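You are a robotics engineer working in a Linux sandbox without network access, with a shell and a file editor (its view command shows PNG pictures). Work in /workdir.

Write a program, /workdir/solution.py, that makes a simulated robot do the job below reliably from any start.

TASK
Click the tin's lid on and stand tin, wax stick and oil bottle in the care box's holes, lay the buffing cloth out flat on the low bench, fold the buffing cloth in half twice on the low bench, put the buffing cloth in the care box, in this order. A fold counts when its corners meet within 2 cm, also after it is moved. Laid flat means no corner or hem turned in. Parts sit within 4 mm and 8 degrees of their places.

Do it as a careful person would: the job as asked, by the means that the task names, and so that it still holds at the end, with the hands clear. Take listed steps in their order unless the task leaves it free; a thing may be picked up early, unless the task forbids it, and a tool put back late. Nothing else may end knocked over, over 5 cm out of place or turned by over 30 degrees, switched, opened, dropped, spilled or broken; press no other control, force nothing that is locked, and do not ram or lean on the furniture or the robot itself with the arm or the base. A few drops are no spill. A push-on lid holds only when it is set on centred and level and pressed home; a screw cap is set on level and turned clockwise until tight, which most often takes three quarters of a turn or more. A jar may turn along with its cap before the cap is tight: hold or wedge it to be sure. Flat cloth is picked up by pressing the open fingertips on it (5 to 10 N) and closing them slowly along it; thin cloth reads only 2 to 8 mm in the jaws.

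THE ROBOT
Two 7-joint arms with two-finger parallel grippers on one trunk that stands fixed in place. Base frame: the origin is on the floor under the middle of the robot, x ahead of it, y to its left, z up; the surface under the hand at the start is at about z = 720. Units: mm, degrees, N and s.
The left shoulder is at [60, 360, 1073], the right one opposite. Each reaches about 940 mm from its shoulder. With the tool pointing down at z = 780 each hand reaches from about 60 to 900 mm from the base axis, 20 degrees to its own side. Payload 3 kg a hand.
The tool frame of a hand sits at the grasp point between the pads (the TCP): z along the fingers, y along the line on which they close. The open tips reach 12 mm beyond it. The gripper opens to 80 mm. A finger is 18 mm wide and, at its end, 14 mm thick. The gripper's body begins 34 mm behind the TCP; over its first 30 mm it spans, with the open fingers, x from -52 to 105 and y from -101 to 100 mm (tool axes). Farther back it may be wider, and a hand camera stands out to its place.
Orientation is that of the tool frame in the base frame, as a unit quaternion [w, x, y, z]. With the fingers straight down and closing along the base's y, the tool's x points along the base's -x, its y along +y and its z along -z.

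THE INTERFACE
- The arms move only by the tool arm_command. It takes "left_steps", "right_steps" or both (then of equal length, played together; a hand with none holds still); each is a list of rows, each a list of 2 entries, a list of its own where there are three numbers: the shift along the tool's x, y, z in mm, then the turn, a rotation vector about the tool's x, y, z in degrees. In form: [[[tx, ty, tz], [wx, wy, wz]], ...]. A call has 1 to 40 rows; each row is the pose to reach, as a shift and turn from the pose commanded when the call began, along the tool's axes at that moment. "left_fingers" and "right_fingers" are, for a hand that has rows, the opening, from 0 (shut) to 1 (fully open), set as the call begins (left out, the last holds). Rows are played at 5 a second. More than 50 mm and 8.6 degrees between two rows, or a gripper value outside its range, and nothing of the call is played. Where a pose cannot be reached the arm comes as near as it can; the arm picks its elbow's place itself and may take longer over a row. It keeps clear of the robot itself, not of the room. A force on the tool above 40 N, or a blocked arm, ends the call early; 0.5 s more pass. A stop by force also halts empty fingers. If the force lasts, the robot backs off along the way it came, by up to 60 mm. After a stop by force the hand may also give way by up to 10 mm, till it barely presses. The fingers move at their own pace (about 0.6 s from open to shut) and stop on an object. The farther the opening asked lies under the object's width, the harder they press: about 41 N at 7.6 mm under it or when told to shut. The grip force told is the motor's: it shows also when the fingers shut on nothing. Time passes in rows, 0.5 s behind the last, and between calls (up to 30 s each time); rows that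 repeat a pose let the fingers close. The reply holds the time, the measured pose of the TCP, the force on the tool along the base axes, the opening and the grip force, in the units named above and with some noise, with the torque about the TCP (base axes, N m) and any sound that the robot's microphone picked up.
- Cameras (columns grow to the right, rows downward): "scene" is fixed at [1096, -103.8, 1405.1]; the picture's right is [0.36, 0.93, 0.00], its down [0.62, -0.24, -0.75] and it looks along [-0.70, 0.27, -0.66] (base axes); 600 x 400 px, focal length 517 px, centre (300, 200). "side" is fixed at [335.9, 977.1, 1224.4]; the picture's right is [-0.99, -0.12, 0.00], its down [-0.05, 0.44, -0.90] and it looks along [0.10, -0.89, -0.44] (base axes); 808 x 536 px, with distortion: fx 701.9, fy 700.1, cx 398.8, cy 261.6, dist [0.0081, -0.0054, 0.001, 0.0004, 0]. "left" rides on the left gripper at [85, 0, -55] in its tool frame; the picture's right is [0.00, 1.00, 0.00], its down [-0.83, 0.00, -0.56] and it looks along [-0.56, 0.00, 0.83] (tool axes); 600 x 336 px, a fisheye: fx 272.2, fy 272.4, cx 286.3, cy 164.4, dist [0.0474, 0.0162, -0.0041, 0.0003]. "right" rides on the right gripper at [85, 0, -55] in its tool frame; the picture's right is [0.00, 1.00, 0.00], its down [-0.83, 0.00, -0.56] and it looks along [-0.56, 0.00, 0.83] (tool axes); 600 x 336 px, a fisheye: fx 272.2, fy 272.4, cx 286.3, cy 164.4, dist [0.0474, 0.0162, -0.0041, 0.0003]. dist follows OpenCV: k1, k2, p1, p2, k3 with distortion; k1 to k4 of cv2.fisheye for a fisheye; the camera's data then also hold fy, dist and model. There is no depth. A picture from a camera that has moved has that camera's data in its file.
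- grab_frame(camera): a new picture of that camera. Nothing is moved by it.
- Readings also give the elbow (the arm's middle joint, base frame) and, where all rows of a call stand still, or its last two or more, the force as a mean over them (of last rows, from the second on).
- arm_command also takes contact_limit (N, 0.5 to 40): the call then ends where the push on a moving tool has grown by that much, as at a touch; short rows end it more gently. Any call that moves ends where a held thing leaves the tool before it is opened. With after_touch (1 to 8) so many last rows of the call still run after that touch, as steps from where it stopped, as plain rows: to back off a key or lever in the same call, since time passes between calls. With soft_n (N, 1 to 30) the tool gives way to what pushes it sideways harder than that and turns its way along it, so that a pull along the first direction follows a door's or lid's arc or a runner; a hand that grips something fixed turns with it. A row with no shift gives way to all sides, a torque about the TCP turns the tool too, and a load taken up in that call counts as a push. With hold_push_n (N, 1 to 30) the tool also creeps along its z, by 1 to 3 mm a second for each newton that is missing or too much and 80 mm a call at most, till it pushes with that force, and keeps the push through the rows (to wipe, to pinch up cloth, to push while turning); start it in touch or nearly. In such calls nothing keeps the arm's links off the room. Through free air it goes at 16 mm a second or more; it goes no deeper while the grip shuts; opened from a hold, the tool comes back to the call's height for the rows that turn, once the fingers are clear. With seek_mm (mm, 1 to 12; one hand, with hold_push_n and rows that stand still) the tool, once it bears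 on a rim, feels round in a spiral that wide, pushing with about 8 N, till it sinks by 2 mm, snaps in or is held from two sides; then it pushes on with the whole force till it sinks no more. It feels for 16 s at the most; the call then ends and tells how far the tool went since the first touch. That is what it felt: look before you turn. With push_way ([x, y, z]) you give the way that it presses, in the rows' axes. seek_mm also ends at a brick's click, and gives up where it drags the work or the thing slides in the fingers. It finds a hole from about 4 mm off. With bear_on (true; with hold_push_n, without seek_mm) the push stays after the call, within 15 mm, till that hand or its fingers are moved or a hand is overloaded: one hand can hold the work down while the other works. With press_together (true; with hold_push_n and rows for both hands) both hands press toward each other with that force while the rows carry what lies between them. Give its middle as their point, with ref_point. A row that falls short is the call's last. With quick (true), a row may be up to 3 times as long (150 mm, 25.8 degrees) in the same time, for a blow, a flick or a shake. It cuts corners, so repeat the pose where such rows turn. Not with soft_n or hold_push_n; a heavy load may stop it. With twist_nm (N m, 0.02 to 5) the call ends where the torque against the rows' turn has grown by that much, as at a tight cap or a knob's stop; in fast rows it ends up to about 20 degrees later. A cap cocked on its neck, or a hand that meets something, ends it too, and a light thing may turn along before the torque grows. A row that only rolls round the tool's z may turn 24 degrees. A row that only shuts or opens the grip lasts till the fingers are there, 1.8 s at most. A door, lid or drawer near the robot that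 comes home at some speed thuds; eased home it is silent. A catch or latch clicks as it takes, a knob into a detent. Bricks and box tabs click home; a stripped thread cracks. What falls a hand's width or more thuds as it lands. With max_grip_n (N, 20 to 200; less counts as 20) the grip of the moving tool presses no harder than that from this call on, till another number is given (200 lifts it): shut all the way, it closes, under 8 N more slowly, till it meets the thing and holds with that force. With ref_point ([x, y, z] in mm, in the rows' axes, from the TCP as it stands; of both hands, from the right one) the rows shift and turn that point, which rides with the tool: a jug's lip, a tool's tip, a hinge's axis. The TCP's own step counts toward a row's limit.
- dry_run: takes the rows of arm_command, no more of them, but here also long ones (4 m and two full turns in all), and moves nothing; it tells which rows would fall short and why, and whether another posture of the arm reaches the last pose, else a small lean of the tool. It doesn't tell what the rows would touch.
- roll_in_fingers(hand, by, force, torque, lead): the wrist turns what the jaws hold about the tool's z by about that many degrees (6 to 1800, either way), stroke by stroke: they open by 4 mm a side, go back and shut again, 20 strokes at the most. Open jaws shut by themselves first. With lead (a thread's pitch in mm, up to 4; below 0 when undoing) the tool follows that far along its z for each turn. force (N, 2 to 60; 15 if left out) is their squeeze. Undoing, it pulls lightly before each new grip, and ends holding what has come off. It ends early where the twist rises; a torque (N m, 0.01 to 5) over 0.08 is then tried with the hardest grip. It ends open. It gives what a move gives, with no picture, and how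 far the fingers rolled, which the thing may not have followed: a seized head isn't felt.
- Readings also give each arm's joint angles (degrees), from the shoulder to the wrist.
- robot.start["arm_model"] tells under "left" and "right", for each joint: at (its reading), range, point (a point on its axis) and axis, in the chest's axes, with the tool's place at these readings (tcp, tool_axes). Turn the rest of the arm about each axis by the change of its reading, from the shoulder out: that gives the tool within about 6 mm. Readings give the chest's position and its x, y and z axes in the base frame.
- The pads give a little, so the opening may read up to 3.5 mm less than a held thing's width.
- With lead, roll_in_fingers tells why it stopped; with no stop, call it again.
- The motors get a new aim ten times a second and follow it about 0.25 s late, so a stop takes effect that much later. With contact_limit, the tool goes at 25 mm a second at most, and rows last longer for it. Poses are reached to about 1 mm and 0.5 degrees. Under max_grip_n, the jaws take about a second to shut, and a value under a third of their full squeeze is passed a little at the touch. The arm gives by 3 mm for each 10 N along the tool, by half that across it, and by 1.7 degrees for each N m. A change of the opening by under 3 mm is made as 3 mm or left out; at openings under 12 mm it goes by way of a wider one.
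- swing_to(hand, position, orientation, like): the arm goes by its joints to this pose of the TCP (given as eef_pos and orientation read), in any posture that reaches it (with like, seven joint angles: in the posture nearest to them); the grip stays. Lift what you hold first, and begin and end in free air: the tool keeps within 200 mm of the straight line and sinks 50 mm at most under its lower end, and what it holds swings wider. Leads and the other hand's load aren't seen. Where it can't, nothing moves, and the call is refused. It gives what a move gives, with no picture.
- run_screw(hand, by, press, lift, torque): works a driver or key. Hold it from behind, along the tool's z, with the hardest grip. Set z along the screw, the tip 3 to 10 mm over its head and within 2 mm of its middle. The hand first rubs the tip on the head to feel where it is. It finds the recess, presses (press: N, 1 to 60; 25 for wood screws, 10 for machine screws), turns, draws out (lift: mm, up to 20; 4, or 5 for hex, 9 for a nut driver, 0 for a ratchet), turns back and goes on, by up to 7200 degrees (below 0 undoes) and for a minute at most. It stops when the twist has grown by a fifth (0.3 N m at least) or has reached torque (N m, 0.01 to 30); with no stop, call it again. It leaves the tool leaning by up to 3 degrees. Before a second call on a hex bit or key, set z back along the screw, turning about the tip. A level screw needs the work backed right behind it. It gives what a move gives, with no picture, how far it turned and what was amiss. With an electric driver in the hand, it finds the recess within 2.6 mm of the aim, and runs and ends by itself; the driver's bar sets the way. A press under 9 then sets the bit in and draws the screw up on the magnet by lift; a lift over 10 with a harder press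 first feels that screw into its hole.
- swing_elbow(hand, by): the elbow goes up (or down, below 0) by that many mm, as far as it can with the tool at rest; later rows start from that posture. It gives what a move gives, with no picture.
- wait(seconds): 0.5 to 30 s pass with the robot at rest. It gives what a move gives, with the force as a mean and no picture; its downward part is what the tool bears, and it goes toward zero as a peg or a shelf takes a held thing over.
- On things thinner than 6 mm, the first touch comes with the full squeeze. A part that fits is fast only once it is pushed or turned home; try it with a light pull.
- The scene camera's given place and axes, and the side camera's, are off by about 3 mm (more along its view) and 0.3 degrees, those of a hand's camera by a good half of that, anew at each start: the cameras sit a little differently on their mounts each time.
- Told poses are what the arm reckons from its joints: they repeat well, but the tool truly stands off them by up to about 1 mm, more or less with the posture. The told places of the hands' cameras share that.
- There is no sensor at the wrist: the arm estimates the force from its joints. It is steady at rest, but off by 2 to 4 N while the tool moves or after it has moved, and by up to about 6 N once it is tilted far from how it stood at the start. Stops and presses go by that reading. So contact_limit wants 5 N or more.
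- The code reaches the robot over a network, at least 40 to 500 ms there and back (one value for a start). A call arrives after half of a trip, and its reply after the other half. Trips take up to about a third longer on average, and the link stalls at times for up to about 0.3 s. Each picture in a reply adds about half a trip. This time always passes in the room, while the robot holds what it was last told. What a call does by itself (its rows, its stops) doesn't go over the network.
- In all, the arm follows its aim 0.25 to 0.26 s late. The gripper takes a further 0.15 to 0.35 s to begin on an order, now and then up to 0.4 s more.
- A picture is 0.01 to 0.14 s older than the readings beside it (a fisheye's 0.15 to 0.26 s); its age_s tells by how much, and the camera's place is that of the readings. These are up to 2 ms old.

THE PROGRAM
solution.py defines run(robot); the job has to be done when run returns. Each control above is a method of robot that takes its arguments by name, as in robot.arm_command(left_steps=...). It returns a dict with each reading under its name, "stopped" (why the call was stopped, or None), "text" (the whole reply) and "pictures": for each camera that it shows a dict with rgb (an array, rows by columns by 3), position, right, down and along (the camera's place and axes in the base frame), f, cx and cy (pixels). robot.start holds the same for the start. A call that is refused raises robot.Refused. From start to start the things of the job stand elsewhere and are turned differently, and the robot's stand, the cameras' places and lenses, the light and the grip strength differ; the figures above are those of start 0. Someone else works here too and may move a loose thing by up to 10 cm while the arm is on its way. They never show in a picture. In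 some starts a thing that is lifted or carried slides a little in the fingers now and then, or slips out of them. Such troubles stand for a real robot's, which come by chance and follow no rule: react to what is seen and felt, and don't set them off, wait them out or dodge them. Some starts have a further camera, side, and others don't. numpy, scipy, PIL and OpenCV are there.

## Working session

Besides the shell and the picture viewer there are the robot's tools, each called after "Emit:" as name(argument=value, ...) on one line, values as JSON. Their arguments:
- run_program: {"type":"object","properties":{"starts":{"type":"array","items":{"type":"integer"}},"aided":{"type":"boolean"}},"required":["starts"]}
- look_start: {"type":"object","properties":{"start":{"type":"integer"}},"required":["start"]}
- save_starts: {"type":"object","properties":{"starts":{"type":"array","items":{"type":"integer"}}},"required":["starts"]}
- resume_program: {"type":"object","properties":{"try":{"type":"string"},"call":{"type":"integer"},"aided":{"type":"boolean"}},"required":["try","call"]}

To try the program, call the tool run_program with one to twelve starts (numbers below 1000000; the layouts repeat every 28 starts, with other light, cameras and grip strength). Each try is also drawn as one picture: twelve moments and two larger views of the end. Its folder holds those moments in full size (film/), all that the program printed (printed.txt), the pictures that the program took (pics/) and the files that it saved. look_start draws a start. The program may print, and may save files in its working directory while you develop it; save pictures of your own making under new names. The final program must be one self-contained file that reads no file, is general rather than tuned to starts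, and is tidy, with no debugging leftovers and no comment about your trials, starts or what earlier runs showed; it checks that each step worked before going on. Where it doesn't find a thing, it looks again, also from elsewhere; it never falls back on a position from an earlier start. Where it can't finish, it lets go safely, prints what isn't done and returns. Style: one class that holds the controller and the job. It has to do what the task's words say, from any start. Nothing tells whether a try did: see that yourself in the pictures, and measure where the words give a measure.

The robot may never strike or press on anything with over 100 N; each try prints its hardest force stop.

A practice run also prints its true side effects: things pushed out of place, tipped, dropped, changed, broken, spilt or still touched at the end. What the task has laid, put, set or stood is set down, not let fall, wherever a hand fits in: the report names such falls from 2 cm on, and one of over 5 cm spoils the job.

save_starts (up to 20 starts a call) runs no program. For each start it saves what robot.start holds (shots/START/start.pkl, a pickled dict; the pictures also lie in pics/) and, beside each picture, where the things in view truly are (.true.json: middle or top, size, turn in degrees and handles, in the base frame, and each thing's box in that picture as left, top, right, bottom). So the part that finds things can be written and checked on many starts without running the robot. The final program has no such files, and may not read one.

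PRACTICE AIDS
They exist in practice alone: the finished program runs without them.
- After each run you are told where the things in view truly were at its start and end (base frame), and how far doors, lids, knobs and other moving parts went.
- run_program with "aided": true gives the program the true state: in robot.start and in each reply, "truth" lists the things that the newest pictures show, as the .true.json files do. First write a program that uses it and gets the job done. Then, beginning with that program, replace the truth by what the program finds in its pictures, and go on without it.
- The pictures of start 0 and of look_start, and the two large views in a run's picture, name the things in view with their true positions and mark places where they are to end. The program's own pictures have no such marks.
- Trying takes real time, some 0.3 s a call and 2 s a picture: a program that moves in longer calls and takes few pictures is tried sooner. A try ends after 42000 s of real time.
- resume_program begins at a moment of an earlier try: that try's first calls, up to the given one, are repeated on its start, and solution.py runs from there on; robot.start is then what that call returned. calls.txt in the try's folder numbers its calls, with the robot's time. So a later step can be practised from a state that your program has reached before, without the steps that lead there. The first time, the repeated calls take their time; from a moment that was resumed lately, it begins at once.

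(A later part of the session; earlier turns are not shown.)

```bash
cd /workdir && cat src/h_cloth.py
```

```text
    # ---------------------------------------------------------------- handling the cloth

    def free_edge(self):
        """The y from which on the cloth lies well clear of the board."""
        return max(self.in_box(x, 270, 0)[1] for x in (-135, 135)) + 22

    def see_cloth(self):
        """The outline of the cloth, from high above it."""
        self.unwind('left')
        pictures = []
        for x, y in ((70, 410), (0, 50), (230, 200), (150, 650)):
            pictures.append(self.overlook(self.bench + (x, y, 0), 470))
            try:
                middle = cloth_outline(pictures, self.bench + (130, 350, 0), 600, 3).mean(0)
                break
            except RuntimeError:
                self.park('right')
        else:
            raise RuntimeError('the cloth was not found')
        if middle[1] < self.aim['right'][0][1] + 480:
            self.park('right')
        middle[2] = terrain(self.box, middle) + 2
        pictures.append(self.overlook(middle - (0, 85, 0), 470))
        return cloth_outline(pictures, middle, 420, 1, middle[2])

    def holds_cloth(self, hand):
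        return 0.7 < self.opening(hand) < 20

    @staticmethod
    def reaching(hand, point, side):
        """A hand at a point with its camera to one side, leaning no more than its reach asks.
        Low down it leans only so that both fingertips stay level."""
        toward = azimuth(point[:2] - SHOULDER[hand]) + (180 if extension(hand, (point, tool(side))) < 400 else 0)
        level = toward + wrap(side - toward, 180)
        toward = level + wrap(toward - level) * np.clip((point[2] - 765) / 60, 0, 1)
        for lean in range(0, 25 if point[2] < 765 else 80, 2):
            pose = point, tool(side, lean, toward)
            if (228 if point[2] < RIM else 255) < extension(hand, pose) < 703:
                break
        return pose

    def line(self, right, span, along=90):
        """Both hands with the cloth between them, the left one so far from the right toward an azimuth."""
        return {'right': self.reaching('right', right, along + 180),
                'left': self.reaching('left', right + span * heading(along), along)}

    def lifted(self, hands, by):
        return {hand: raised(self.aim[hand], by) for hand in hands}

    def press_on(self, poses, width, push=8):
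        """Sets the fingertips on the cloth, and presses lightly."""
        self.move({hand: raised(pose, 42) for hand, pose in poses.items()},
                  {hand: raised(pose, 2) for hand, pose in poses.items()}, step=22, fingers=dict.fromkeys(poses, width))
        self.stay(poses, 6, hold_push_n=push)

    def pinch(self, poses, width):
        """Presses the open fingertips on the cloth, shuts them and lifts them a little."""
        self.press_on(poses, width)
        if self.stay(poses, 2, 0, hold_push_n=8):
            self.stay(poses, 2, 0, hold_push_n=8)
        lifted = self.lifted(poses, 18)
        if not self.attempt(self.move, lifted, step=9, fingers=dict.fromkeys(poses, 0)):
            self.move(lifted, step=9, rest=2, fingers=dict.fromkeys(poses, 0))
        log('    pinched', width, [self.opening(hand) for hand in poses])  #D

    def let_go(self, hands, width, press=False):
        """Opens the fingers and lifts them off. If they press meanwhile, they spread the pleat that they held."""
        if press:
            self.stay(hands, 4, hold_push_n=6)
        try:
            self.stay(hands, 2, width)
        except RuntimeError:
            self.move(self.lifted(hands, 8))
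            self.stay(hands, 2, width)
        self.move(self.lifted(hands, 70), step=20)

    def hem_pose(self, hand, hem, along, inset, z):
        """A hand's pose so far along a hem and inside it. The hem is given by the way into the cloth across it,
        the way along it, and one end or both: from that end, or from the middle."""
        inward, onward, ends = hem
        point = np.mean(ends, 0) + along * onward + inset * inward
        point[1] = max(point[1], self.free_edge() - 8)
        return self.reaching(hand, at(point, z), azimuth(-inward))

    def look_at_hems(self, hems):
        """Hovers over the hems, and corrects their ends."""
        self.move({hand: raised(self.hem_pose(hand, hem, 25 * (len(hem[2]) == 1), INSET + 6, BENCH), 108)
                   for hand, hem in hems.items()}, rest=2, fingers=dict.fromkeys(hems, 60))
        self.raise_elbows()
        for hand, (inward, onward, ends) in hems.items():
            picture = self.picture(hand)
            for k, end in enumerate(ends):
                seen = corner(cloth_outline([picture], end, 75, 1), azimuth((2 * k - 1) * onward - inward))
                off = np.linalg.norm(seen.point - end)
                if off > 45:
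                    raise RuntimeError('the cloth is no longer in its place')
                if seen.clean or off > 20:
                    ends[k] = seen.point

    def take_hems(self, hems, along=PLEAT / 2 + 8):
        """Pinches hems, closing along them."""
        for deeper in (0, 4, 8):
            self.look_at_hems(hems)
            self.pinch({hand: self.hem_pose(hand, hem, along, INSET + deeper, BENCH + 14)
                        for hand, hem in hems.items()}, PLEAT)
            hems = {hand: hem for hand, hem in hems.items() if not self.holds_cloth(hand)}
            if not hems:
                return
            self.let_go(hems, PLEAT)
        raise RuntimeError('the cloth cannot be pinched')

    @staticmethod
    def side_hems(corners):
        across = unit(corners[1] - corners[0] + (corners[2] - corners[3] if len(corners) > 2 else 0))
        onward = np.cross(across, UP)
        return {'right': (across, onward, list(corners[::3])), 'left': (-across, onward, list(corners[1:3]))}

    def take_sides(self, corners, *how):
        """Both hands pinch the cloth's sides: next to the near corners, or in the middle if all four are given.
        Tells how far apart they hold it, and toward which azimuth."""
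        self.take_hems(self.side_hems(corners), *how)
        tips = {hand: position + 6 * axes[:, 2] for hand, (position, axes) in self.aim.items()}
        return np.linalg.norm(tips['left'] - tips['right']), azimuth(tips['left'] - tips['right'])

    def lay(self, end, way, path, span, along=90, first=()):
        """Lets the hanging cloth down so that it trails flat behind the hands, which go toward an azimuth
        till the right one is at the given end."""
        legs = []
        for above, before in path:
            point = end + above * UP - before * heading(way)
            inward = heading(way) * np.sign((SHOULDER['right'] - point[:2]) @ heading(way)[:2])
            reach = np.interp(point[2], (760, 850, 950), (835, 885, 912))
            back = next((d for d in range(0, 400, 3)
                         if np.linalg.norm((point + d * inward)[:2] - SHOULDER['right']) < reach), 0)
            legs.append(self.line(point + back * inward, span, along))
        self.raise_elbows(['left'])
        self.move(*first, legs[0], step=35, rest=2)
        if not all(self.holds_cloth(hand) for hand in SHOULDER):
            raise RuntimeError('the cloth has slipped out')
        self.raise_elbows()
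        self.move(*legs[1:], step=25)

    def farthest(self, reach):
        """The right hand's greatest x along the free edge."""
        return SHOULDER['right'][0] + np.sqrt(max(reach ** 2 - (self.free_edge() + INSET - SHOULDER['right'][1]) ** 2, 0))

    def withdraw_right(self):
        position, axes = self.aim['right']
        apart = self.reaching('right', at(position - (0, 40, 0), max(position[2], 900)), azimuth(axes[:, 0]))
        away = at((440, min(self.bench[1] - 190, position[1])), 1040)
        left, turned = self.aim['left']
        aside = max(300 - np.linalg.norm((left - position)[:2]), 0) * unit(at(left - position, 0))
        lifted = {'right': self.reaching('right', at(position, max(position[2], 890)), azimuth(axes[:, 0])),
                  'left': self.reaching('left', at(left + aside, max(left[2], 890)), azimuth(turned[:, 0]))}
        self.move(lifted, {'right': apart}, {'right': (away, tool(260))})
        self.unwind('right')

    def trail_cloth(self, hand):
        """Lays the cloth down trailing from one hand, so that its lowest corner comes to lie far out."""
        other = 'left' if hand == 'right' else 'right'
        position = self.aim[hand][0]
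        self.move({hand: self.reaching(hand, at(position, max(position[2], 980)), azimuth(self.aim[hand][1][:, 0])),
                   other: self.aim[other]}, fingers={other: 80})
        self.raise_elbows()
        if hand == 'right':
            self.move({'left': (at(SHOULDER['left'] + (400, 330), 1150), tool(120))})
        else:
            self.withdraw_right()
        y = self.free_edge() + (40 if hand == 'right' else 170)
        near, far = self.near_end(400)[0], self.farthest(880) - 30
        self.move(*({hand: self.reaching(hand, at((x, y), z), 270 if hand == 'right' else 90)}
                    for x, z in ((far - 60, 1170), (far, 1080), (near + 60, 920), (near, BENCH + 40))), step=35)
        self.let_go([hand], 60)

    def drop_cloth(self):
        """After a step with the cloth has failed: lays down what is held of it, and frees the hands.
        Tells whether it was laid down trailing."""
        trailed = False
        try:
            self.stay(SHOULDER, 2)
            hand = next((hand for hand in ('right', 'left') if self.holds_cloth(hand)), None)
            if hand and max(position[2] for position, _ in self.aim.values()) > RIM + 20:
                self.trail_cloth(hand)
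                trailed = True
            elif min(position[2] for position, _ in self.aim.values()) < RIM + 20:
                self.let_go(list(SHOULDER), 24)
            self.withdraw_right()
        except RuntimeError as error:
            log('ERROR (drop)', error)  #D
            self.free_hands()
        return trailed

    def free_hands(self):
        """Lowers what is held, lets go and parks both arms, whatever has gone wrong."""
        for hand in SHOULDER:
            if self.holds_cloth(hand) and self.aim[hand][0][2] > RIM + 20:
                self.attempt(self.move, {hand: (at(self.aim[hand][0], RIM), self.aim[hand][1])}, contact_limit=8)
            self.attempt(self.stay, [hand], 2, 60)
        for hand in ('right', 'left') * 2:
            self.attempt(self.park, hand)

    # ---------------------------------------------------------------- laying the cloth flat

    def hang_up(self, outline, handle):
        """The left hand takes the cloth by its edge, as near to a point as it can, and holds it up."""
        poses = []
        if outline[:, 1].min() < self.bench[1] + 200:
            self.park('right')
        for end in sorted(outline[::12], key=lambda point: np.linalg.norm((point - handle)[:2])):
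            near = outline[np.linalg.norm(outline - end, axis=1) < 25]
            inward = np.cross(at(np.linalg.svd(near[:, :2] - near[:, :2].mean(0))[2][0], 0), UP)
            if cv2.pointPolygonTest(outline[:, :2].astype(np.float32), (end + 10 * inward)[:2].tolist(), False) < 0:
                inward = -inward
            point = at(end + 18 * inward, terrain(self.box, end + 18 * inward) + 15)
            x, y, _ = point - self.bench
            if x > -160 and y < 690 and 330 < np.linalg.norm(point[:2] - SHOULDER['left']) < 770:
                poses.append((point, tool(120 + wrap(azimuth(inward) - 120, 180))))
        pose = next(filter(None, (self.choose('left', None, poses[k:k + 4], 50, poses[k][0][2] - 15)
                                  for k in range(0, len(poses), 4))), None)
        if pose is None:
            raise RuntimeError('the left hand cannot get at the cloth')
        log('    handle', handle[:2].round(), 'taken', pose[0][:2].round())  #D
        self.move({'left': (at(pose[0], 900), pose[1])})
        self.pinch({'left': pose}, PLEAT)
        if not self.holds_cloth('left'):
            raise RuntimeError('the cloth was missed')
        top = at((480, 350), 1400)
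        self.move({'left': raised(self.aim['left'], 150)},
                  {'left': (top, tool(90)), 'right': self.facing(at(top, 1080), 370)}, rest=2, fingers={'right': 80})
        self.raise_elbows(['left'])

    @staticmethod
    def facing(point, distance):
        """The pose from which the right camera looks level at a point, toward the left."""
        axes = tool(275, 56, 95)
        return point - axes @ (distance * CAMERA_ALONG + CAMERA_AT), axes

    def catch_lowest_corner(self):
        """The right hand takes the lowest tip of the hanging cloth, which is a corner; tells how low it hung."""
        top, picture = self.aim['left'][0], self.picture('right')
        sight = lowest_sight(picture)
        tip = picture['position'] + sight * np.linalg.norm((top - picture['position'])[:2]) / np.linalg.norm(sight[:2])
        lift = np.clip(985 - tip[2], -120, 60)
        tip = tip + lift * UP
        self.move({'left': raised(self.aim['left'], lift), 'right': self.facing(tip, 250)}, rest=2)
        for _ in range(3):
            pictures = [self.look('right', self.facing(tip + (x, 0, 0), 250)) for x in (0, -90, 90)]
            origins, sights = np.array([p['position'] for p in pictures]), np.array([lowest_sight(p) for p in pictures])
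            tip, miss = meeting(origins, sights)
            tip[2] = (origins + sights * np.einsum('ij,ij->i', tip - origins, sights)[:, None])[:, 2].min()
            log('    tip', tip.round(), 'miss %.1f' % miss, dev_tip(tip))  #D
            if np.linalg.norm((tip - top)[:2]) > 160 or tip[2] < 900:
                break
            grip, axes = tip + 13 * UP + 3 * heading(90), tool(270, 90, 90)
            self.move({'right': (grip - 110 * heading(90), axes)}, {'right': (grip, axes)}, step=30)
            self.stay(['right'], 3, 0)
            if self.holds_cloth('right'):
                return np.linalg.norm(self.aim['left'][0] - grip)
            self.move({'right': (grip - 130 * heading(90), axes)}, fingers={'right': 80})
        raise RuntimeError('the lowest corner of the cloth was not caught')

    def near_end(self, hang):
        """Where the right hand ends when it lays cloth toward the robot: as far out as its reach allows."""
        x = np.clip(self.farthest(912) - hang - 45, self.bench[0] - 135, 480)
        return np.array([x, self.free_edge() + INSET, BENCH + 17])

    def take_next_corner(self, length):
        """Lays the cloth down between both hands, so that a second corner points outward, and takes that."""
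        span = length - 15
        along = 90 - np.degrees(np.arccos(min(375 / span, 1)))
        self.lay(self.near_end(330) + 25 * UP, 180, taut(300, 370), span, along)
        self.let_go(['left'], 80)
        held = at(self.aim['right'][0], BENCH + 2)
        middle = held + 200 * heading(along) + 200 * heading(along - 90)
        outline = cloth_outline([self.look('left', self.viewpoint(middle, 420, 90, 20))], middle, 300, 2)
< truncated lines 277-410 >
...D
            try:
                if failures > 1:
                    step = None
                elif last in ('', 'in') and 290 < shortest < 344 and stray < 30:
                    self.smooth(corners)
                    step = 'smooth'
                elif last in ('', 'in', 'smooth') and shortest > 315 and stray < 30:
                    tips = [self.tidy_corner(point, azimuth(point - corners.mean(0)), k > 1) for k, point in enumerate(corners)]
                    step = 'sharp' if all(tip and tip.short < SHARP + 1 + done.count('in') for tip in tips) else 'blunt'
                else:
                    step = self.lay_again(outline, done)
                if step is None:
                    before, done = done, []
                    self.begin_anew(outline, before, trailed)
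                done.append(step or 'out')
                if step not in ('sharp', 'blunt'):
                    self.withdraw_right()
            except RuntimeError as error:
                log('ERROR', error)  #D
                trailed = self.drop_cloth()
                done, failures = ([], 0) if trailed else (done + done[-1:], failures + 1)
            else:
                trailed, failures = False, 0
        raise RuntimeError('the cloth does not come to lie flat')

    # ---------------------------------------------------------------- folding the cloth

    def tip_over(self, hands, way, far):
        """Opens the fingers on the standing crease, and sweeps it over toward an azimuth."""
        self.stay(hands, 2, 24)
        self.move(*({hand: (self.aim[hand][0] + onward * heading(way) + high * UP, self.aim[hand][1]) for hand in hands}
                    for onward, high in ((10, 10), (far, 12))), step=8)
        self.move(self.lifted(hands, 60), step=20)

    def see_folded(self, middle, length, allowed=25):
        """The corners of the folded cloth, which has to be of the given length and half its own width."""
        picture = self.overlook(middle - (0, 30, 0), 240 + length / 2)
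        corners, stray = quad(cloth_outline([picture], middle, 320, 1, middle[2]))
        log('  == folded', length, sides(corners).round(), 'stray %.0f' % stray, dev_cloth() if length > 200 else dev_rel())  #D
        if abs(sides(corners) - (CLOTH / 2, length) * 2).max() > 28 or stray > allowed:
            raise RuntimeError('the cloth is not folded evenly')
        return corners

    def see_stack(self, corners):
        """The corners of the plies, the uppermost first, at the far left corner of the cloth folded in four."""
        stack = ply_corners(self.overlook(corners[2], 200), corners[2], azimuth(corners[2] - corners[0]))
        log('  == stack %.1f' % spread(stack), (stack - stack[0])[:, :2].round().tolist(), stack[0, :2].round(), dev_rel(), dev_abs())  #D
        return stack

    def fold_once(self, corners):
        """Lifts the flat cloth by its middle line, and lays it down doubled, lengthwise away from the robot."""
        span, along = CLOTH - 2 * INSET + 2, self.take_sides(corners, 0)[1]
        middle = (self.aim['left'][0] + self.aim['right'][0]) / 2
        first = [self.line(at(middle - span / 2 * heading(a), z), span, a)
                 for a, z in ((along, 830), (along, 935), (60, 935), (30, 935))]
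        end = np.array([384, self.free_edge() + 26, BENCH + 21])
        room = SHOULDER['right'][1] + np.sqrt(900 ** 2 - (end[0] - SHOULDER['right'][0]) ** 2) - end[1]
        self.lay(end, 270, [(above, before * np.clip(room / 300, 0.6, 1)) for above, before in DOUBLED], span, 0, first)
        self.tip_over(SHOULDER, 270, 32)
        self.withdraw_right()
        return self.see_folded(at(end + (span / 2, 68, 0), BENCH + 3), CLOTH)

    @staticmethod
    def leading(tips, way, pitch, side=135):
        """The left hand with its fingertips at a point, closing along a way and leaning toward it;
        its camera points as nearly as that allows toward a side."""
        axes = tool(side + wrap(azimuth(way) + 90 - side, 180), pitch, azimuth(-way))
        return {'left': (tips - 12 * axes[:, 2], axes)}

    @staticmethod
    def abreast(middle, span, way, roll, apart=0):
        """Both hands with their fingertips at the ends of a span across a way, closing along it and leaning toward it
        by the roll. Their wrists lean apart: the right one by 10 degrees or as its reach asks, and both by so much more."""
        across = np.cross(UP, way)

        def pose(side, splay):
            axes = turn(-across, roll) @ tool(azimuth(side), -splay)
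            return middle + span / 2 * side - 12 * axes[:, 2], axes
        poses = [pose(-across, splay) for splay in range(10 + apart, 22)]
        return {'left': pose(across, apart), 'right': next((p for p in poses if extension('right', p) < 704), poses[-1])}

    def ply_stays(self, edge, inward):
        """Whether cloth still lies where a lifted edge lay."""
        picture = self.picture('left')
        behind = np.array([edge + 8 * inward + aside * np.cross(inward, UP) for aside in range(0, 40, 2)])
        seen = sample(evidence(picture, 'cloth'), project(picture, behind[None])).mean()
        log('  == left behind %.2f' % seen, dev_rel())  #D
        return seen >= 0

    def see_edge(self, hand, end, along, inward, far):
        """Where an edge of the folded cloth lies, so far along from its end, of which a guess is given."""
        outline = cloth_outline([self.picture(hand)], end + far / 1.5 * along, 60 + far / 1.5, 1, end[2])
        end, expected = corner(outline, azimuth(-inward - along)).point, end
        onward, inside = ((outline - end) @ np.array([along, inward]).T).T
        edge = inside[(abs(onward - far) < 12) & (inside < 25)]
        if np.linalg.norm(end - expected) > 45 or len(edge) == 0:
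            raise RuntimeError('the cloth is no longer in its place')
        log('    end', end.round(), 'edge', (end + far * along + edge.min() * inward).round(), dev_abs())  #D
        return end + far * along + edge.min() * inward

    def see_end(self, ends, inward):
        """Where both hands go on an edge of the folded cloth, whose right and left ends are given roughly:
        the middle between them, their span, and the way across the edge away from the robot."""
        across = unit(ends[1] - ends[0])
        right = self.see_edge('right', ends[0], across, inward, DEV.right)
        left = self.see_edge('left', ends[1], -across, inward, DEV.inset)
        return (left + right) / 2, np.linalg.norm(left - right), np.cross(unit(left - right), UP)

    def hover_at(self, ends):
        """Brings both hands over the near edge of the folded cloth, and looks where they go on it."""
        middle, way = ends.mean(0), np.cross(unit(ends[1] - ends[0]), UP)
        if np.linalg.norm(self.aim['right'][0] - middle) > 200:
            self.swing('left', raised(self.abreast(middle + 50 * way, SPAN + 200, way, 0)['left'], 200))
            self.swing('right', raised(self.abreast(middle + 50 * way, SPAN + 100, way, 0)['right'], 160))
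        self.move(self.abreast(middle + 32 * way + 90 * UP, SPAN, way, 0), rest=2, fingers=dict.fromkeys(SHOULDER, 70))
        return self.see_end(ends, way)

    def take_end(self, ends):
        """Both hands take the halved cloth by its near end. One finger of each stands on the cloth, and the other
        sweeps both plies up from beside it. If a ply stays behind, the other is laid back and they try again."""
        for width, beside, roll in DEV.pinches:
            edge, span, way = self.hover_at(ends)
            point = edge + (width / 2 - beside) * way + UP
            self.pinch(self.abreast(point, span, way, roll), width)
            self.picture('left'); self.picture('right'); log('  == grip', width, [self.opening(hand) for hand in SHOULDER], dev_rel())  #D
            if self.opening('left') > TWO_PLIES and self.holds_cloth('right'):
                lifted = self.abreast(point + 15 * way + 30 * UP, span, way, 0)
                self.move(lifted, self.abreast(point + 50 * way + 55 * UP, span, way, 0), step=20, rest=2)
                if not self.ply_stays(edge + span / 2 * np.cross(UP, way), way):
                    return point, span, way
                self.move(lifted, step=15)
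            self.move(self.abreast(point + 4 * UP, span, way, 0), step=15)
            self.let_go(list(SHOULDER), 64)
        raise RuntimeError('the cloth cannot be taken by both its plies')

    def fold_again(self, corners):
        """Lifts the near end of the halved cloth, which draws the far end within reach, and lays it on that."""
        start, span, way = self.take_end(corners[:2])
        across, goal = np.cross(UP, way), min(self.farthest(825), 560)
        top = start + (goal - 195 - start[0]) * way + 205 * UP
        for _ in range(3):
            self.move(self.abreast(top, span, way, -10), step=20, rest=2)
            expected = at(top + 195 * way + CLOTH / 4 * across, BENCH + 3)
            far = corner(cloth_outline([self.picture('left')], expected, 130, 1, BENCH + 3), azimuth(way + across)).point
            log('  == drawn', top.round(), far.round(), dev_abs())  #D
            if far[0] < goal + 12:
                break
            top = top + 0.7 * (far[0] - goal) * UP
        end = at(far - (span / 2 + DEV.inset) * across, BENCH)
        self.move(*(self.abreast(end + above * UP - before * way, span, way, roll) for above, before, roll in OVER),
                  step=20, rest=2)
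        end, _, way = self.see_end([far - CLOTH / 2 * across, far], -way)
        self.move(self.abreast(at(end - DEV.short * way + DEV.aside * across, BENCH + DEV.land), span, way, DEV.roll), step=15, rest=1)
        if not all(self.holds_cloth(hand) for hand in SHOULDER):
            raise RuntimeError('the cloth has slipped out')
        self.picture('left'); self.picture('right'); log('  == over', dev_rel())  #D
        DEV.release(self, way)
        self.withdraw_right()
        corners = self.see_folded(at(end - 85 * way, BENCH + 6), CLOTH / 2)
        if spread(self.see_stack(corners)) > DEV.spread:
            raise RuntimeError('the corners of the cloth do not meet')
        return corners

    # ---------------------------------------------------------------- putting the cloth in

    def lift_packet(self, ends):
        """Both hands take the folded cloth by the ends of its spine, and lift it; gives their span. They advance while
        they shut, because a finger that drew back on the cloth would roll its upper half off the lower."""
        edge, span, way = self.hover_at(ends)
        width, beside, roll, drift, push = DEV.spine  #D
        middle = edge + (width / 2 - beside) * way + 2 * UP
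        self.press_on(self.abreast(middle, span, way, roll), width, push)
        self.stay(SHOULDER, 4, hold_push_n=push)
        self.picture('left'); log('  == pressed', dev_rel(), dev_abs())  #D
        self.play({hand: [(position + onward * way, axes) for onward in drift]
                   for hand, (position, axes) in self.aim.items()}, dict.fromkeys(SHOULDER, 0), hold_push_n=push)
        self.move(self.lifted(SHOULDER, 9), rest=2, fingers=dict.fromkeys(SHOULDER, 0))
        for hand in SHOULDER: self.picture(hand)  #D
        log('  == spine', width, [self.opening(hand) for hand in SHOULDER], dev_rel(), dev_abs())  #D
        if self.opening('left') < FOUR_PLIES or not self.holds_cloth('right'):
            raise RuntimeError('the cloth was not taken by all its plies')
        self.move(*(self.abreast(middle + onward * way + high * UP, span, way, roll, apart) for onward, high, roll, apart
                    in ((45, 35, 5, 0), (70, 110, 10, 2), (95, 200, 12, 5), (110, 280, 15, 5))), step=25)
        return span

    def put_in_box(self, corners):
        """Carries the folded cloth by its spine, and draws it in over the far wall of the box, which keeps its plies flat."""
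        span, way = self.lift_packet(corners[:2]), self.box.axes[:, 0]
        legs = [self.abreast(self.in_box(x, -42, z), span, way, roll, 5) for x, z, roll in DRAW]
        self.move(legs[0], step=35, rest=2)
        self.raise_elbows()
        self.picture('left'); log('  == hanging', [self.opening(hand) for hand in SHOULDER], dev_rel())  #D
        if not all(self.holds_cloth(hand) for hand in SHOULDER):
            raise RuntimeError('the cloth has slipped out')
        self.move(*legs[1:], step=20, rest=1)
        self.picture('left'); log('  == down', dev_rel())  #D
        self.tip_over(SHOULDER, azimuth(-way), 18)
        self.move(self.lifted(SHOULDER, 110))
        self.park('right')

    def shift_cloth(self, x, y, by):
        """Sets the shut left fingers lightly on the cloth in the box, and draws it so far toward the far wall."""
        pose = self.in_box(x, y, FLOOR + 19), tool(135)
        self.move({'left': raised(pose, 100)}, fingers={'left': 0})
        self.press_on({'left': pose}, 0, 5)
        self.move({'left': (self.aim['left'][0] + by * self.box.axes[:, 0], pose[1])}, step=5, rest=1, hold_push_n=5)
        self.move(self.lifted(['left'], 15), step=15)
        self.move({'left': (at(self.aim['left'][0], pose[0][2] + 100), pose[1])})

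    def square_up(self):
        """Sees that the corners of the cloth in the box meet. Its upper half tends to come short, and is then drawn
        to the far wall, at which the lower half stops; the whole is drawn off the wall again, so that no ply leans on it."""
        for last in (False, False, True):
            corners = self.see_folded(self.in_box(0, -39, FLOOR + 6), CLOTH / 2, 40)
            stack = self.see_stack(corners)
            lag = ((stack - stack[0]) @ self.box.axes[:, 0]).max()
            if spread(stack) < (DEV.meet + 3 if last or lag < 9 else DEV.meet):
                return
            if last or lag < 9:
                break
            for _ in range(4):
                gap = WALL - (stack[0] - self.box.middle) @ self.box.axes[:, 0]
                if gap < 9:
                    break
                self.shift_cloth(WALL - gap - 28, -4, (gap - 2) / 2)
                stack = self.see_stack(corners)
            self.shift_cloth(30, -36, -15)
        raise RuntimeError('the corners of the cloth do not meet')

    def pack_cloth(self):
        """Lays the cloth flat, folds it twice and puts it in; begins anew if one of these did not come out right."""
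        trailed = False
        DEV.cloth = 1  #D
        while True:
            try:
                corners = self.flatten(trailed)
                log('  == flat'); DEV.vary()  #D
                corners = self.fold_again(self.fold_once(corners))
                self.find_box()
                self.put_in_box(corners)
                return self.square_up()
            except RuntimeError as error:
                log('ERROR', error)  #D
                DEV.enough()  #D
                trailed = self.drop_cloth()
                if self.reading['clock'] > PATIENCE:
                    raise
```

```bash
cd /workdir && sed -n 275,412p src/h_cloth.py
```

```text
        middle = held + 200 * heading(along) + 200 * heading(along - 90)
        outline = cloth_outline([self.look('left', self.viewpoint(middle, 420, 90, 20))], middle, 300, 2)
        apex = corner(outline, along - 110)
        log('    apex', apex.point.round(), 'from held %.0f' % np.linalg.norm(held - apex.point), 'length %.0f' % length)  #D
        if not (190 if apex.clean else 220) < np.linalg.norm(held - apex.point) < 390:
            raise RuntimeError('no neighbouring corner came out')
        hem = unit(held - apex.point)
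        self.take_hems({'left': (hem, np.cross(hem, UP), [apex.point])})

    def lay_outward(self):
        """Stretches the held hem and lets the cloth down away from the robot, so that its free corners lie near.
        The far part is left folded back widely, because a wide flap falls open again and a narrow one does not."""
        y = self.free_edge() + INSET + 6
        span = np.clip(np.linalg.norm(self.aim['left'][0] - self.aim['right'][0]) - 15, 240, 285)
        self.move(self.lifted(SHOULDER, 50), self.line(at((460, y), 850), span), step=35)
        self.raise_elbows(['left'])
        self.move(self.line(at((460, y), BENCH + 362), span), step=35, rest=1)
        self.move({'left': (self.aim['left'][0] + (0, 340 - span, 0), self.aim['left'][1])}, step=5, contact_limit=5)
        span = self.aim['left'][0][1] - self.aim['right'][0][1] - 10
        log('    span %.0f' % span)  #D
        self.lay(np.array([np.clip(self.farthest(835), self.bench[0] + 110, 695), y, BENCH + 37]), 0, SWEEP, span)
        self.let_go(list(SHOULDER), 60)

    def lay_inward(self):
        """Lets the cloth down toward the robot, so that it lies flat but for a ridge behind the held hem.
        The hands go back a little at last, because that hem stands on its edge and would roll under."""
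        hang, span = CLOTH - PLEAT - 8, CLOTH - 2 * INSET + 2
        self.lay(self.near_end(hang), 180, taut(hang, hang + 45), span, first=[self.lifted(SHOULDER, 90)])
        DEV.snap(self, 'down')  #D
        self.move(self.lifted(SHOULDER, -3), {hand: (position + (DEV.back, 0, -3), axes) for hand, (position, axes) in self.aim.items()}, step=8)
        DEV.snap(self, 'back')  #D
        self.let_go(list(SHOULDER), PLEAT, press=True)

    def smooth(self, corners):
        """Presses on the near corners and draws them out, which pulls the ridges out of the cloth."""
        hems = self.side_hems(corners[:2])
        self.look_at_hems(hems)
        poses = {hand: self.hem_pose(hand, hem, 14, 13, BENCH + 14) for hand, hem in hems.items()}
        point = poses['left'][0]
        if np.linalg.norm(point[:2] - SHOULDER['left']) < 490:
            poses['left'] = point + UP, tool(90, 10, azimuth(SHOULDER['left'] - point[:2]))
        self.stay(SHOULDER, 2, 0)
        self.press_on(poses, 0)
        room = min(self.aim[hand][0][0] for hand in SHOULDER) - self.bench[0] + 180
        pull = np.clip(CLOTH + 8 - sides(corners)[1::2].min(), 0, max(room, 10))
        out = (CLOTH - np.linalg.norm(hems['left'][2][0] - hems['right'][2][0])) / 2 + 4
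        log('    smooth pull %.0f out %.0f' % (pull, out))  #D
        self.move({hand: (self.aim[hand][0] - pull * onward - out * inward, self.aim[hand][1])
                   for hand, (inward, onward, _) in hems.items()}, step=6, rest=1, hold_push_n=6)
        self.move(self.lifted(SHOULDER, 15), step=15)
        self.let_go(list(SHOULDER), 30)

    def uncurl(self, tip):
        """Takes a corner that curls up by its faces, bends it back and lets it fall flat. Tells whether it was caught,
        which it is not if it curls under."""
        crease = at(tip.point - (max(tip.short, 10) + 3) * tip.out, BENCH)
        width = np.clip(2 * tip.short + 24, 44, 80)

        def pose(inside, high, pitch=0):
            return self.leading(crease - inside * tip.out + high * UP, tip.out, pitch, wrist_middle('left', crease))
        if any(terrain(self.box, crease + (width / 2 + 20) * heading(side)) > BENCH for side in azimuth(tip.out) + np.array([-20, 20, 160, 200])):
            return False
        self.move(pose(0, 50), pose(0, 4), step=20, rest=1, fingers={'left': width})
        self.stay(['left'], 3, 0)
        caught = self.holds_cloth('left')
        log('    uncurl', self.opening('left'))  #D
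        if caught:
            self.move(pose(20, 50), pose(110, 60, 30), pose(110, 60, 30), pose(35, 60), pose(14, 40), step=18, rest=1)
        self.let_go(['left'], 70 if caught else 30)
        return caught

    def tidy_corner(self, point, toward, feel=False):
        """Looks at a corner from close above, and uncurls it if it ends short; if asked, also feels whether a sharp one
        stands up, which would tuck it under in the first fold. Gives it, if its hems are straight."""
        before = 32
        for again in (True, True, False):
            picture = self.overlook(point - 10 * heading(toward), 260, 45 if point[0] > 600 else 135 if point[0] < 400 and point[1] > 200 else 90)
            tip = hems_meeting(cloth_outline([picture], point, 150, 1), toward)
            log('    tidy', point[:2].round(), tip and 'short %.1f' % tip.short, tip and dev_corner(tip))  #D
            if not (again and tip and (tip.short < before - 2 if tip.short > SHARP else feel) and self.uncurl(tip)):
                return tip
            before = tip.short

    def begin_anew(self, outline, done, trailed):
        """Hangs the cloth up, finds two neighbouring corners and lays it out by them."""
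        corners, stray = quad(outline)
        right, left = corner(outline, 225), corner(outline, 135)
        if area(outline) < 0.35 * CLOTH ** 2 and sides(corners).min() > 140 and stray < 22:
            handle = corners[2] + 110 * unit(corners[3] - corners[2])
        elif trailed:
            handle = corner(outline, 0).point - (100, 0, 0)
        elif done:
            near = 140 * unit(left.point - right.point)
            handle = left.point - near if left.clean else right.point + near
        else:
            handle = outline.mean(0)
        self.hang_up(outline, handle)
        self.take_next_corner(self.catch_lowest_corner())
        self.lay_outward()

    def lay_again(self, outline, done):
        """Takes the cloth by its near corners, if they show, and lays it inward if they are the cloth's own, else outward.
        Either turns up corners that were curled under. Gives the way, or None."""
        ends = [corner(outline, 225), corner(outline, 135)]
        near = ends[1].point - ends[0].point
        outs = next((k for k, step in enumerate(done[::-1]) if step != 'out'), len(done))
        if not (area(outline) > CLOTH ** 2 / 2 and abs(azimuth(near) - 90) < 25 and 235 < np.linalg.norm(near) < 375):
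            return None
        short = [0, 0]
        for k, end in enumerate(ends):
            if not end.clean:
                tip = np.linalg.norm(near) > 300 and self.tidy_corner(end.point, azimuth(near) + 135 - 90 * k)
                short[k] = tip.short if tip else np.inf
                ends[k] = tip if short[k] < 20 else end
        points = [end.point for end in ends]
        if outs and max(short) < (8 if outs == 1 else 20) and 334 < np.linalg.norm(points[1] - points[0]) < 366:
            self.take_sides(points)
            self.lay_inward()
            return 'in'
        if outs < 3 and done.count('in') < 6:
            self.take_sides(points, 44 if 8 < max(short) < 20 else 28)
            self.lay_outward()
            return 'out'
        return None

    def flatten(self, trailed):
        """Lays the cloth flat, and gives its corners. Each round improves on the last, or begins anew."""
        done, failures = [], 0
        while self.reading['clock'] < PATIENCE:
            outline = self.see_cloth()
            corners, stray = quad(outline)
            shortest, last = sides(corners).min(), ''.join(done[-1:])
            log('  sheet area %.2f' % (area(outline) / CLOTH ** 2), sides(corners).round(), 'stray %.0f' % stray, done[-1:], dev_cloth())  #D
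            if last == 'sharp' and shortest > 338 and stray < 9:
                return corners
            DEV.enough()  #D
            try:
                if failures > 1:
```

```bash
cd /workdir && cat src/a_head.py src/c_geom2.py src/e_sheet.py src/i_job.py | cut -c1-220
```

```text
"""Packs a wood care box: lid on the tin; tin, wax stick and oil bottle into their holes;
the buffing cloth laid flat, folded twice and put in. Units: mm, degrees, N; base frame."""
from functools import lru_cache
from types import SimpleNamespace

import cv2
import numpy as np
from scipy.optimize import minimize
from scipy.spatial.transform import Rotation

UP = np.array([0.0, 0.0, 1.0])
SHOULDER = {'left': np.array([60.0, 360.0]), 'right': np.array([60.0, -360.0])}
PARKING = {'left': np.array([500.0, 360.0, 1100.0]), 'right': np.array([400.0, -600.0, 1100.0])}
CAMERA_AT = np.array([85.0, 0.0, -55.0])
CAMERA_ALONG = np.array([-0.5616, 0.0, 0.8275])

# Heights of the bench, the board and the parts of the box.
BENCH, BOARD, FLOOR, INSERT, RIM = 720.0, 737.0, 743.0, 761.0, 777.0

# In the box's own frame: x of the far wall, and x, y and half the width of each hole.
WALL = 112.0
HOLES = {'tin': (-65.5, 116.0, 27.8), 'stick': (9.8, 116.0, 11.3), 'bottle': (72.0, 116.0, 19.4)}

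# Outlines from the middle of the foot to the middle of the top: radius, height and colour up to there.
PROFILES = {
    'lid': [(27.5, 0, 'green'), (27.5, 11, 'green'), (0, 12, 'green')],
    'bottle': [(18, 0, 'glass'), (18, 18, 'glass'), (18, 53, 'grey'), (18, 65, 'glass'), (15, 72, 'glass'),
               (9.5, 77, 'glass'), (9.5, 92, 'cap'), (0, 92, 'cap')],
    'open tin': [(26, 0, 'mirror'), (26, 3, 'grey'), (26, 22, 'green'), (26, 34, 'grey'), (24, 34, 'grey'),
                 (0, 34, 'polish')],
    'tin': [(26, 0, 'mirror'), (26, 3, 'grey'), (26, 22, 'green'), (26, 26, 'grey'), (27.5, 26, 'green'),
            (27.5, 37, 'green'), (0, 38, 'green')],
    'stick': [(10, 0, 'wax'), (10, 23, 'wax'), (10, 50, 'grey'), (10, 57, 'wax'), (7.5, 62, 'wax'), (0, 62, 'wax')],
}
TELLTALES = {'lid': ('green',), 'bottle': ('glass',), 'open tin': ('polish', 'green'), 'tin': ('green',),
             'stick': ('wax',)}

# How high over a thing's foot the grasp point goes.
GRIP_HEIGHT = {'lid': 15, 'bottle': 65, 'open tin': 26, 'tin': 41, 'stick': 54}

# Side of the square cloth, how far inside a hem the middle of a pinching finger goes, and how much a pinch gathers.
CLOTH, INSET, PLEAT = 350.0, 14.0, 40.0

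# A corner of the cloth is sharp if it ends no farther than this from where its hems meet.
SHARP = 5.5

# The edge of a ply is a step in the logarithm of the brightness of at least so much.
EDGE = 0.055

# The way down for the cloth that hangs doubled: height over its end, and distance to it.
DOUBLED = [(162, 300), (138, 200), (113, 122), (85, 66), (57, 30), (28, 8), (0, 0)]

# The way of one end of the halved cloth down onto the other: height, distance to go, and the hands' roll.
OVER = [(160, 182, -9), (152, 145, -7), (72, 62, -7)]

# How far apart the hands hold the spine of the twice folded cloth, and its way into the box: x and z there, and roll.
SPAN = 140.0
DRAW = [(138, 1010, 15), (138, 882, 15), (100, 862, 15), (50, 834, 12), (10, 803, 8), (-30, 778, 3), (-53, 760, 0), (-60, 751, 0)]

# What the jaws read at the least on an end of two plies, and on a spine of four.
TWO_PLIES, FOUR_PLIES = 2.05, 3.1

# The way down for the open cloth, level at first so that its hem trails from the first touch.
SWEEP = [(291, 290), (250, 190), (200, 115), (150, 62), (100, 28), (50, 8), (0, 0)]

# After so many seconds the cloth is not begun anew.
PATIENCE = 4200


def twist(hand, position, axes):
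    """Splits a tool's turn into its lean (a rotation vector) and its camera's azimuth, unwound as the wrist needs."""
    normal = np.cross(-UP, axes[:, 2])
    lean = normal / max(np.linalg.norm(normal), 1e-9) * np.degrees(np.arccos(np.clip(-axes[2, 2], -1, 1)))
    side = azimuth(Rotation.from_rotvec(-lean, degrees=True).apply(axes[:, 0]))
    middle = wrist_middle(hand, position)
    return lean, middle + wrap(side - middle)


def wrist_middle(hand, position):
    """The camera's azimuth with the last joint in the middle of its range."""
    return azimuth(position[:2] - SHOULDER[hand]) + (135 if hand == 'left' else 225)


def extension(hand, pose):
    """How far the wrist stands from the shoulder; the arm works well from about 230 to 710 mm."""
    back = pose[0] - 207 * pose[1][:, 2] - at(SHOULDER[hand], 1073)
    along = back @ pose[1][:, 2]
    return np.hypot(along, np.linalg.norm(back - along * pose[1][:, 2]) - 88)


def at_ease(hand, pose):
    return 230 < extension(hand, pose) < 712 and abs(twist(hand, *pose)[1] - wrist_middle(hand, pose[0])) < 150


def rows_needed(hand, start, end, step, pace):
    (lean0, side0), (lean1, side1) = twist(hand, *start), twist(hand, *end)
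    degrees = np.linalg.norm(lean1 - lean0) + abs(side1 - side0)
    return max(1, int(np.ceil(max(np.linalg.norm(end[0] - start[0]) / step, degrees / pace))))


def between(hand, start, end, count):
    (lean0, side0), (lean1, side1) = twist(hand, *start), twist(hand, *end)
    return [(start[0] + t * (end[0] - start[0]),
             Rotation.from_rotvec(lean0 + t * (lean1 - lean0), degrees=True).as_matrix()
             @ tool(side0 + t * (side1 - side0))) for t in np.arange(1, count + 1) / count]


def raised(pose, by):
    return pose[0] + by * UP, pose[1]


def hand_gap(pose, opening, points):
    """The least distance between some points and the hand, which is taken as a few boxes."""
    half = opening / 2
    boxes = np.array([[(-23, 0, -100), (23, 101, -34)], [(-52, 0, -84), (-22, 17, -44)],
                      [(72, 0, -85), (112, 22, -47)], [(-55, 0, -280), (55, 55, -100)],
                      [(-9, half, -12), (9, half + 14, 12)], [(-11, half, -34), (11, half + 27, -12)]])
    local = (points - pose[0]) @ pose[1]
    local[:, 1] = abs(local[:, 1])
    beyond = np.maximum(np.maximum(boxes[:, :1] - local, local - boxes[:, 1:]), 0)
    return np.linalg.norm(beyond, axis=2).min()


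def largest_patch(mask):
    """The pixels (column, row) round the largest patch of a mask."""
    mask = cv2.morphologyEx(mask.astype(np.uint8), cv2.MORPH_OPEN, np.ones((3, 3), np.uint8))
    contours = cv2.findContours(mask, cv2.RETR_EXTERNAL, cv2.CHAIN_APPROX_NONE)[0]
    contour = max(contours, key=cv2.contourArea, default=None)
    if contour is None or cv2.contourArea(contour) < 300:
        raise RuntimeError('the cloth is not to be seen')
    return contour[:, 0]


def cloth_outline(pictures, middle, reach, step, z=BENCH + 2):
    """The outline of the cloth on a level plane, within some reach of a point. Later pictures count for more."""
    plane = grid(middle[:2] - reach, middle[:2] + reach, z, step)
    votes = sum(3 ** k * sample(evidence(picture, 'cloth'), project(picture, plane)) for k, picture in enumerate(pictures))
    columns, rows = largest_patch(votes > 0).T
    return plane[rows, columns]


def area(outline):
    return cv2.contourArea(outline[:, :2].astype(np.float32))


def corner(outline, toward):
    """The point of an outline that sticks out most toward an azimuth, and whether it is a clean right angle."""
    around = np.roll(outline, -np.argmax(outline @ heading(toward)), 0)
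    tip, hems, offsets = around[0], [], []
    for side in (around, around[::-1]):
        distance = np.linalg.norm(side - tip, axis=1)
        points = side[np.argmax(distance > 10):np.argmax(distance > 55)]
        if len(points) < 5:
            return SimpleNamespace(point=tip, clean=False)
        hem = unit(points[-3:].mean(0) - points[:3].mean(0))
        hems.append(hem)
        offsets.append(abs(np.cross(points - tip, hem)[:, 2]).max())
    log('    corner', tip[:2].round(), 'angle %.0f' % np.degrees(np.arccos(hems[0] @ hems[1])), np.round(offsets, 1))  #D
    return SimpleNamespace(point=tip, clean=abs(hems[0] @ hems[1]) < 0.3 and max(offsets) < 7)


def hems_meeting(outline, toward):
    """Where the hems of a corner would meet, the way out along its diagonal, and how far the cloth ends short of that."""
    around = np.roll(outline, -np.argmax(outline @ heading(toward)), 0)
    middles, hems = [], []
    for side in (around, around[::-1]):
        distance = np.linalg.norm(side - around[0], axis=1)
        points = side[np.argmax(distance > 45):np.argmax(distance > 110)]
        if len(points) < 10:
            return None
        middles.append(points.mean(0))
        hems.append(unit(points[:len(points) // 2].mean(0) - points[len(points) // 2:].mean(0)))
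    if abs(hems[0] @ hems[1]) > 0.3:
        return None
    point, out = meeting(np.array(middles), np.array(hems))[0], unit(hems[0] + hems[1])
    return SimpleNamespace(point=point, out=out, short=((point - outline) @ out).min())


def top_corner(picture, tip, toward):
    """The corner of the uppermost ply of a stack, whose tip points toward an azimuth: where the innermost edges meet."""
    light = np.log(picture['rgb'][..., 1:].sum(2, dtype=np.float32) + 5) - 3 * (evidence(picture, 'cloth') < 0)
    inside, slope, back = np.meshgrid(np.arange(-12, 40, 0.5), np.linspace(-0.15, 0.15, 9), np.arange(22, 62), indexing='ij')
    points, ways = [], []
    for side in (-45, 45):
        out, along = heading(toward + side), -heading(toward - side)
        lines = tip + back[..., None] * along - (inside + slope * (back - 40))[..., None] * out
        within, beyond = (sample(light.astype(np.float32), project(picture, (lines + by * out).reshape(len(lines), -1, 3)))
                          for by in (-2, 2))
        steps = np.clip(within - beyond, -0.1, 0.25).reshape(back.shape)
        found = np.flatnonzero(np.minimum(steps, 0.1).mean(2).max(1) > EDGE)
        first = max(found[-1] - 8, 0) if len(found) else 24
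        k, j = np.unravel_index(steps[first:first + 9].mean(2).argmax(), (9, 9))
        points.append(lines[first + k, j, 0])
        ways.append(unit(lines[first + k, j, -1] - points[-1]))
    return meeting(np.array(points), np.array(ways))[0]


def ply_corners(picture, point, toward):
    """The corners of a stack's plies, the uppermost first. Those under it make steps in the outline."""
    outline = cloth_outline([picture], point, 70, 0.5, point[2])
    tip = outline[np.argmax(outline @ heading(toward))]
    near = outline[np.linalg.norm(outline - tip, axis=1) < 45]
    return np.array([top_corner(picture, tip, toward), tip,
                     *(near[np.argmax(near @ heading(toward + side))] for side in (-28, 28))])


def spread(points):
    return np.linalg.norm(points - points[:, None], axis=2).max()


def quad(outline):
    """The four corners of a sheet (near right, near left, far left, far right), and how far its hems stray."""
    yaw = wrap(cv2.minAreaRect(outline[:, :2].astype(np.float32))[2], 90)
    corners = np.array([outline[np.argmax(outline @ heading(yaw + side))] for side in (225, 135, 45, 315)])
    polygon = corners[:, :2].astype(np.float32)
    return corners, max(abs(cv2.pointPolygonTest(polygon, (float(x), float(y)), True)) for x, y, _ in outline[::3])


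def sides(corners):
    """Lengths of the near, left, far and right sides."""
    return np.linalg.norm(np.roll(corners, -1, 0) - corners, axis=1)


def taut(hang, travel):
    """The way down that keeps a hanging cloth taut, level at first and steep at last: height over the end, distance to it."""
    return [(t * (hang + 15), t * t * travel) for t in np.linspace(1, 0, 7)]


def lowest_sight(picture):
    """The line of sight to the lowest tip of the hanging cloth."""
    pixels = largest_patch(evidence(picture, 'cloth') > 0)
    matrix = np.array([[picture['f'], 0, picture['cx']], [0, picture['fy'], picture['cy']], [0, 0, 1]])
    flat = cv2.fisheye.undistortPoints(pixels[None].astype(float), matrix, np.array(picture['dist'], float))[0]
    sights = flat @ np.array([picture['right'], picture['down']]) + picture['along']
    return unit(sights[np.argmin(sights[:, 2] / np.hypot(sights[:, 0], sights[:, 1]))])


def meeting(origins, sights):
    """The point nearest to some lines, and how far it is off them."""
    across = np.eye(3) - np.einsum('ij,ik->ijk', sights, sights)
    point = np.linalg.solve(across.sum(0), np.einsum('ijk,ik->j', across, origins))
    return point, np.linalg.norm(np.einsum('ijk,ik->ij', across, point - origins), axis=1).max()

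    # ---------------------------------------------------------------- the job

    def take_stock(self):
        """Looks where the box stands, and if that is news, where the things are."""
        names = [name for name in (['tin'] if self.lid_on else ['lid', 'open tin']) + ['stick', 'bottle']
                 if not (self.load and self.load.name == name)]
        if self.find_box():
            self.survey([name for name in names if not (name in self.things and self.in_hole(name, self.things[name]))])
        for name in names:
            if name not in self.things:
                self.attempt(self.find, name)

    def recover(self):
        """After a step with the small things has failed: sets down what is still held, and frees the hands."""
        self.stay(SHOULDER, 3)
        if self.load and self.opening(self.load.hand) < 8:
            self.load = None
        for hand in SHOULDER:
            if not (self.load and self.load.hand == hand) and self.opening(hand) < 70:
                self.attempt(self.stay, [hand], 3, self.opening(hand) + 10)
            self.move({hand: raised(self.aim[hand], max(900 - self.aim[hand][0][2], 0))})
        if self.load and (self.load.hand == 'right' or self.load.name == 'lid'):
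            self.put_aside()
        self.take_stock()
        if self.load:
            self.put_aside()

    def persist(self, step, *arguments, tries=5):
        for _ in range(tries - 1):
            try:
                return step(*arguments)
            except RuntimeError as error:
                log('ERROR', error)  #D
                self.attempt(self.recover)
        return step(*arguments)

    def do(self):
        """Does the steps in their order, and tells what is left undone."""
        steps = [('finding the care box', self.persist, self.take_stock),
                 ('clicking the lid on the tin', self.persist, self.close_tin),
                 *((f'standing the {name} in its hole', self.persist, self.stow, name) for name in HOLES),
                 ('laying the cloth flat, folding it twice and putting it in the box', self.pack_cloth)]
        for k, (_, step, *arguments) in enumerate(steps):
            try:
                step(*arguments)
            except RuntimeError as error:
                print(f'Stopped, because {error}. Not done:', '; '.join(name for name, *_ in steps[k:]))
                if self.load:
                    self.attempt(self.put_aside)
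                break
        self.free_hands()
```

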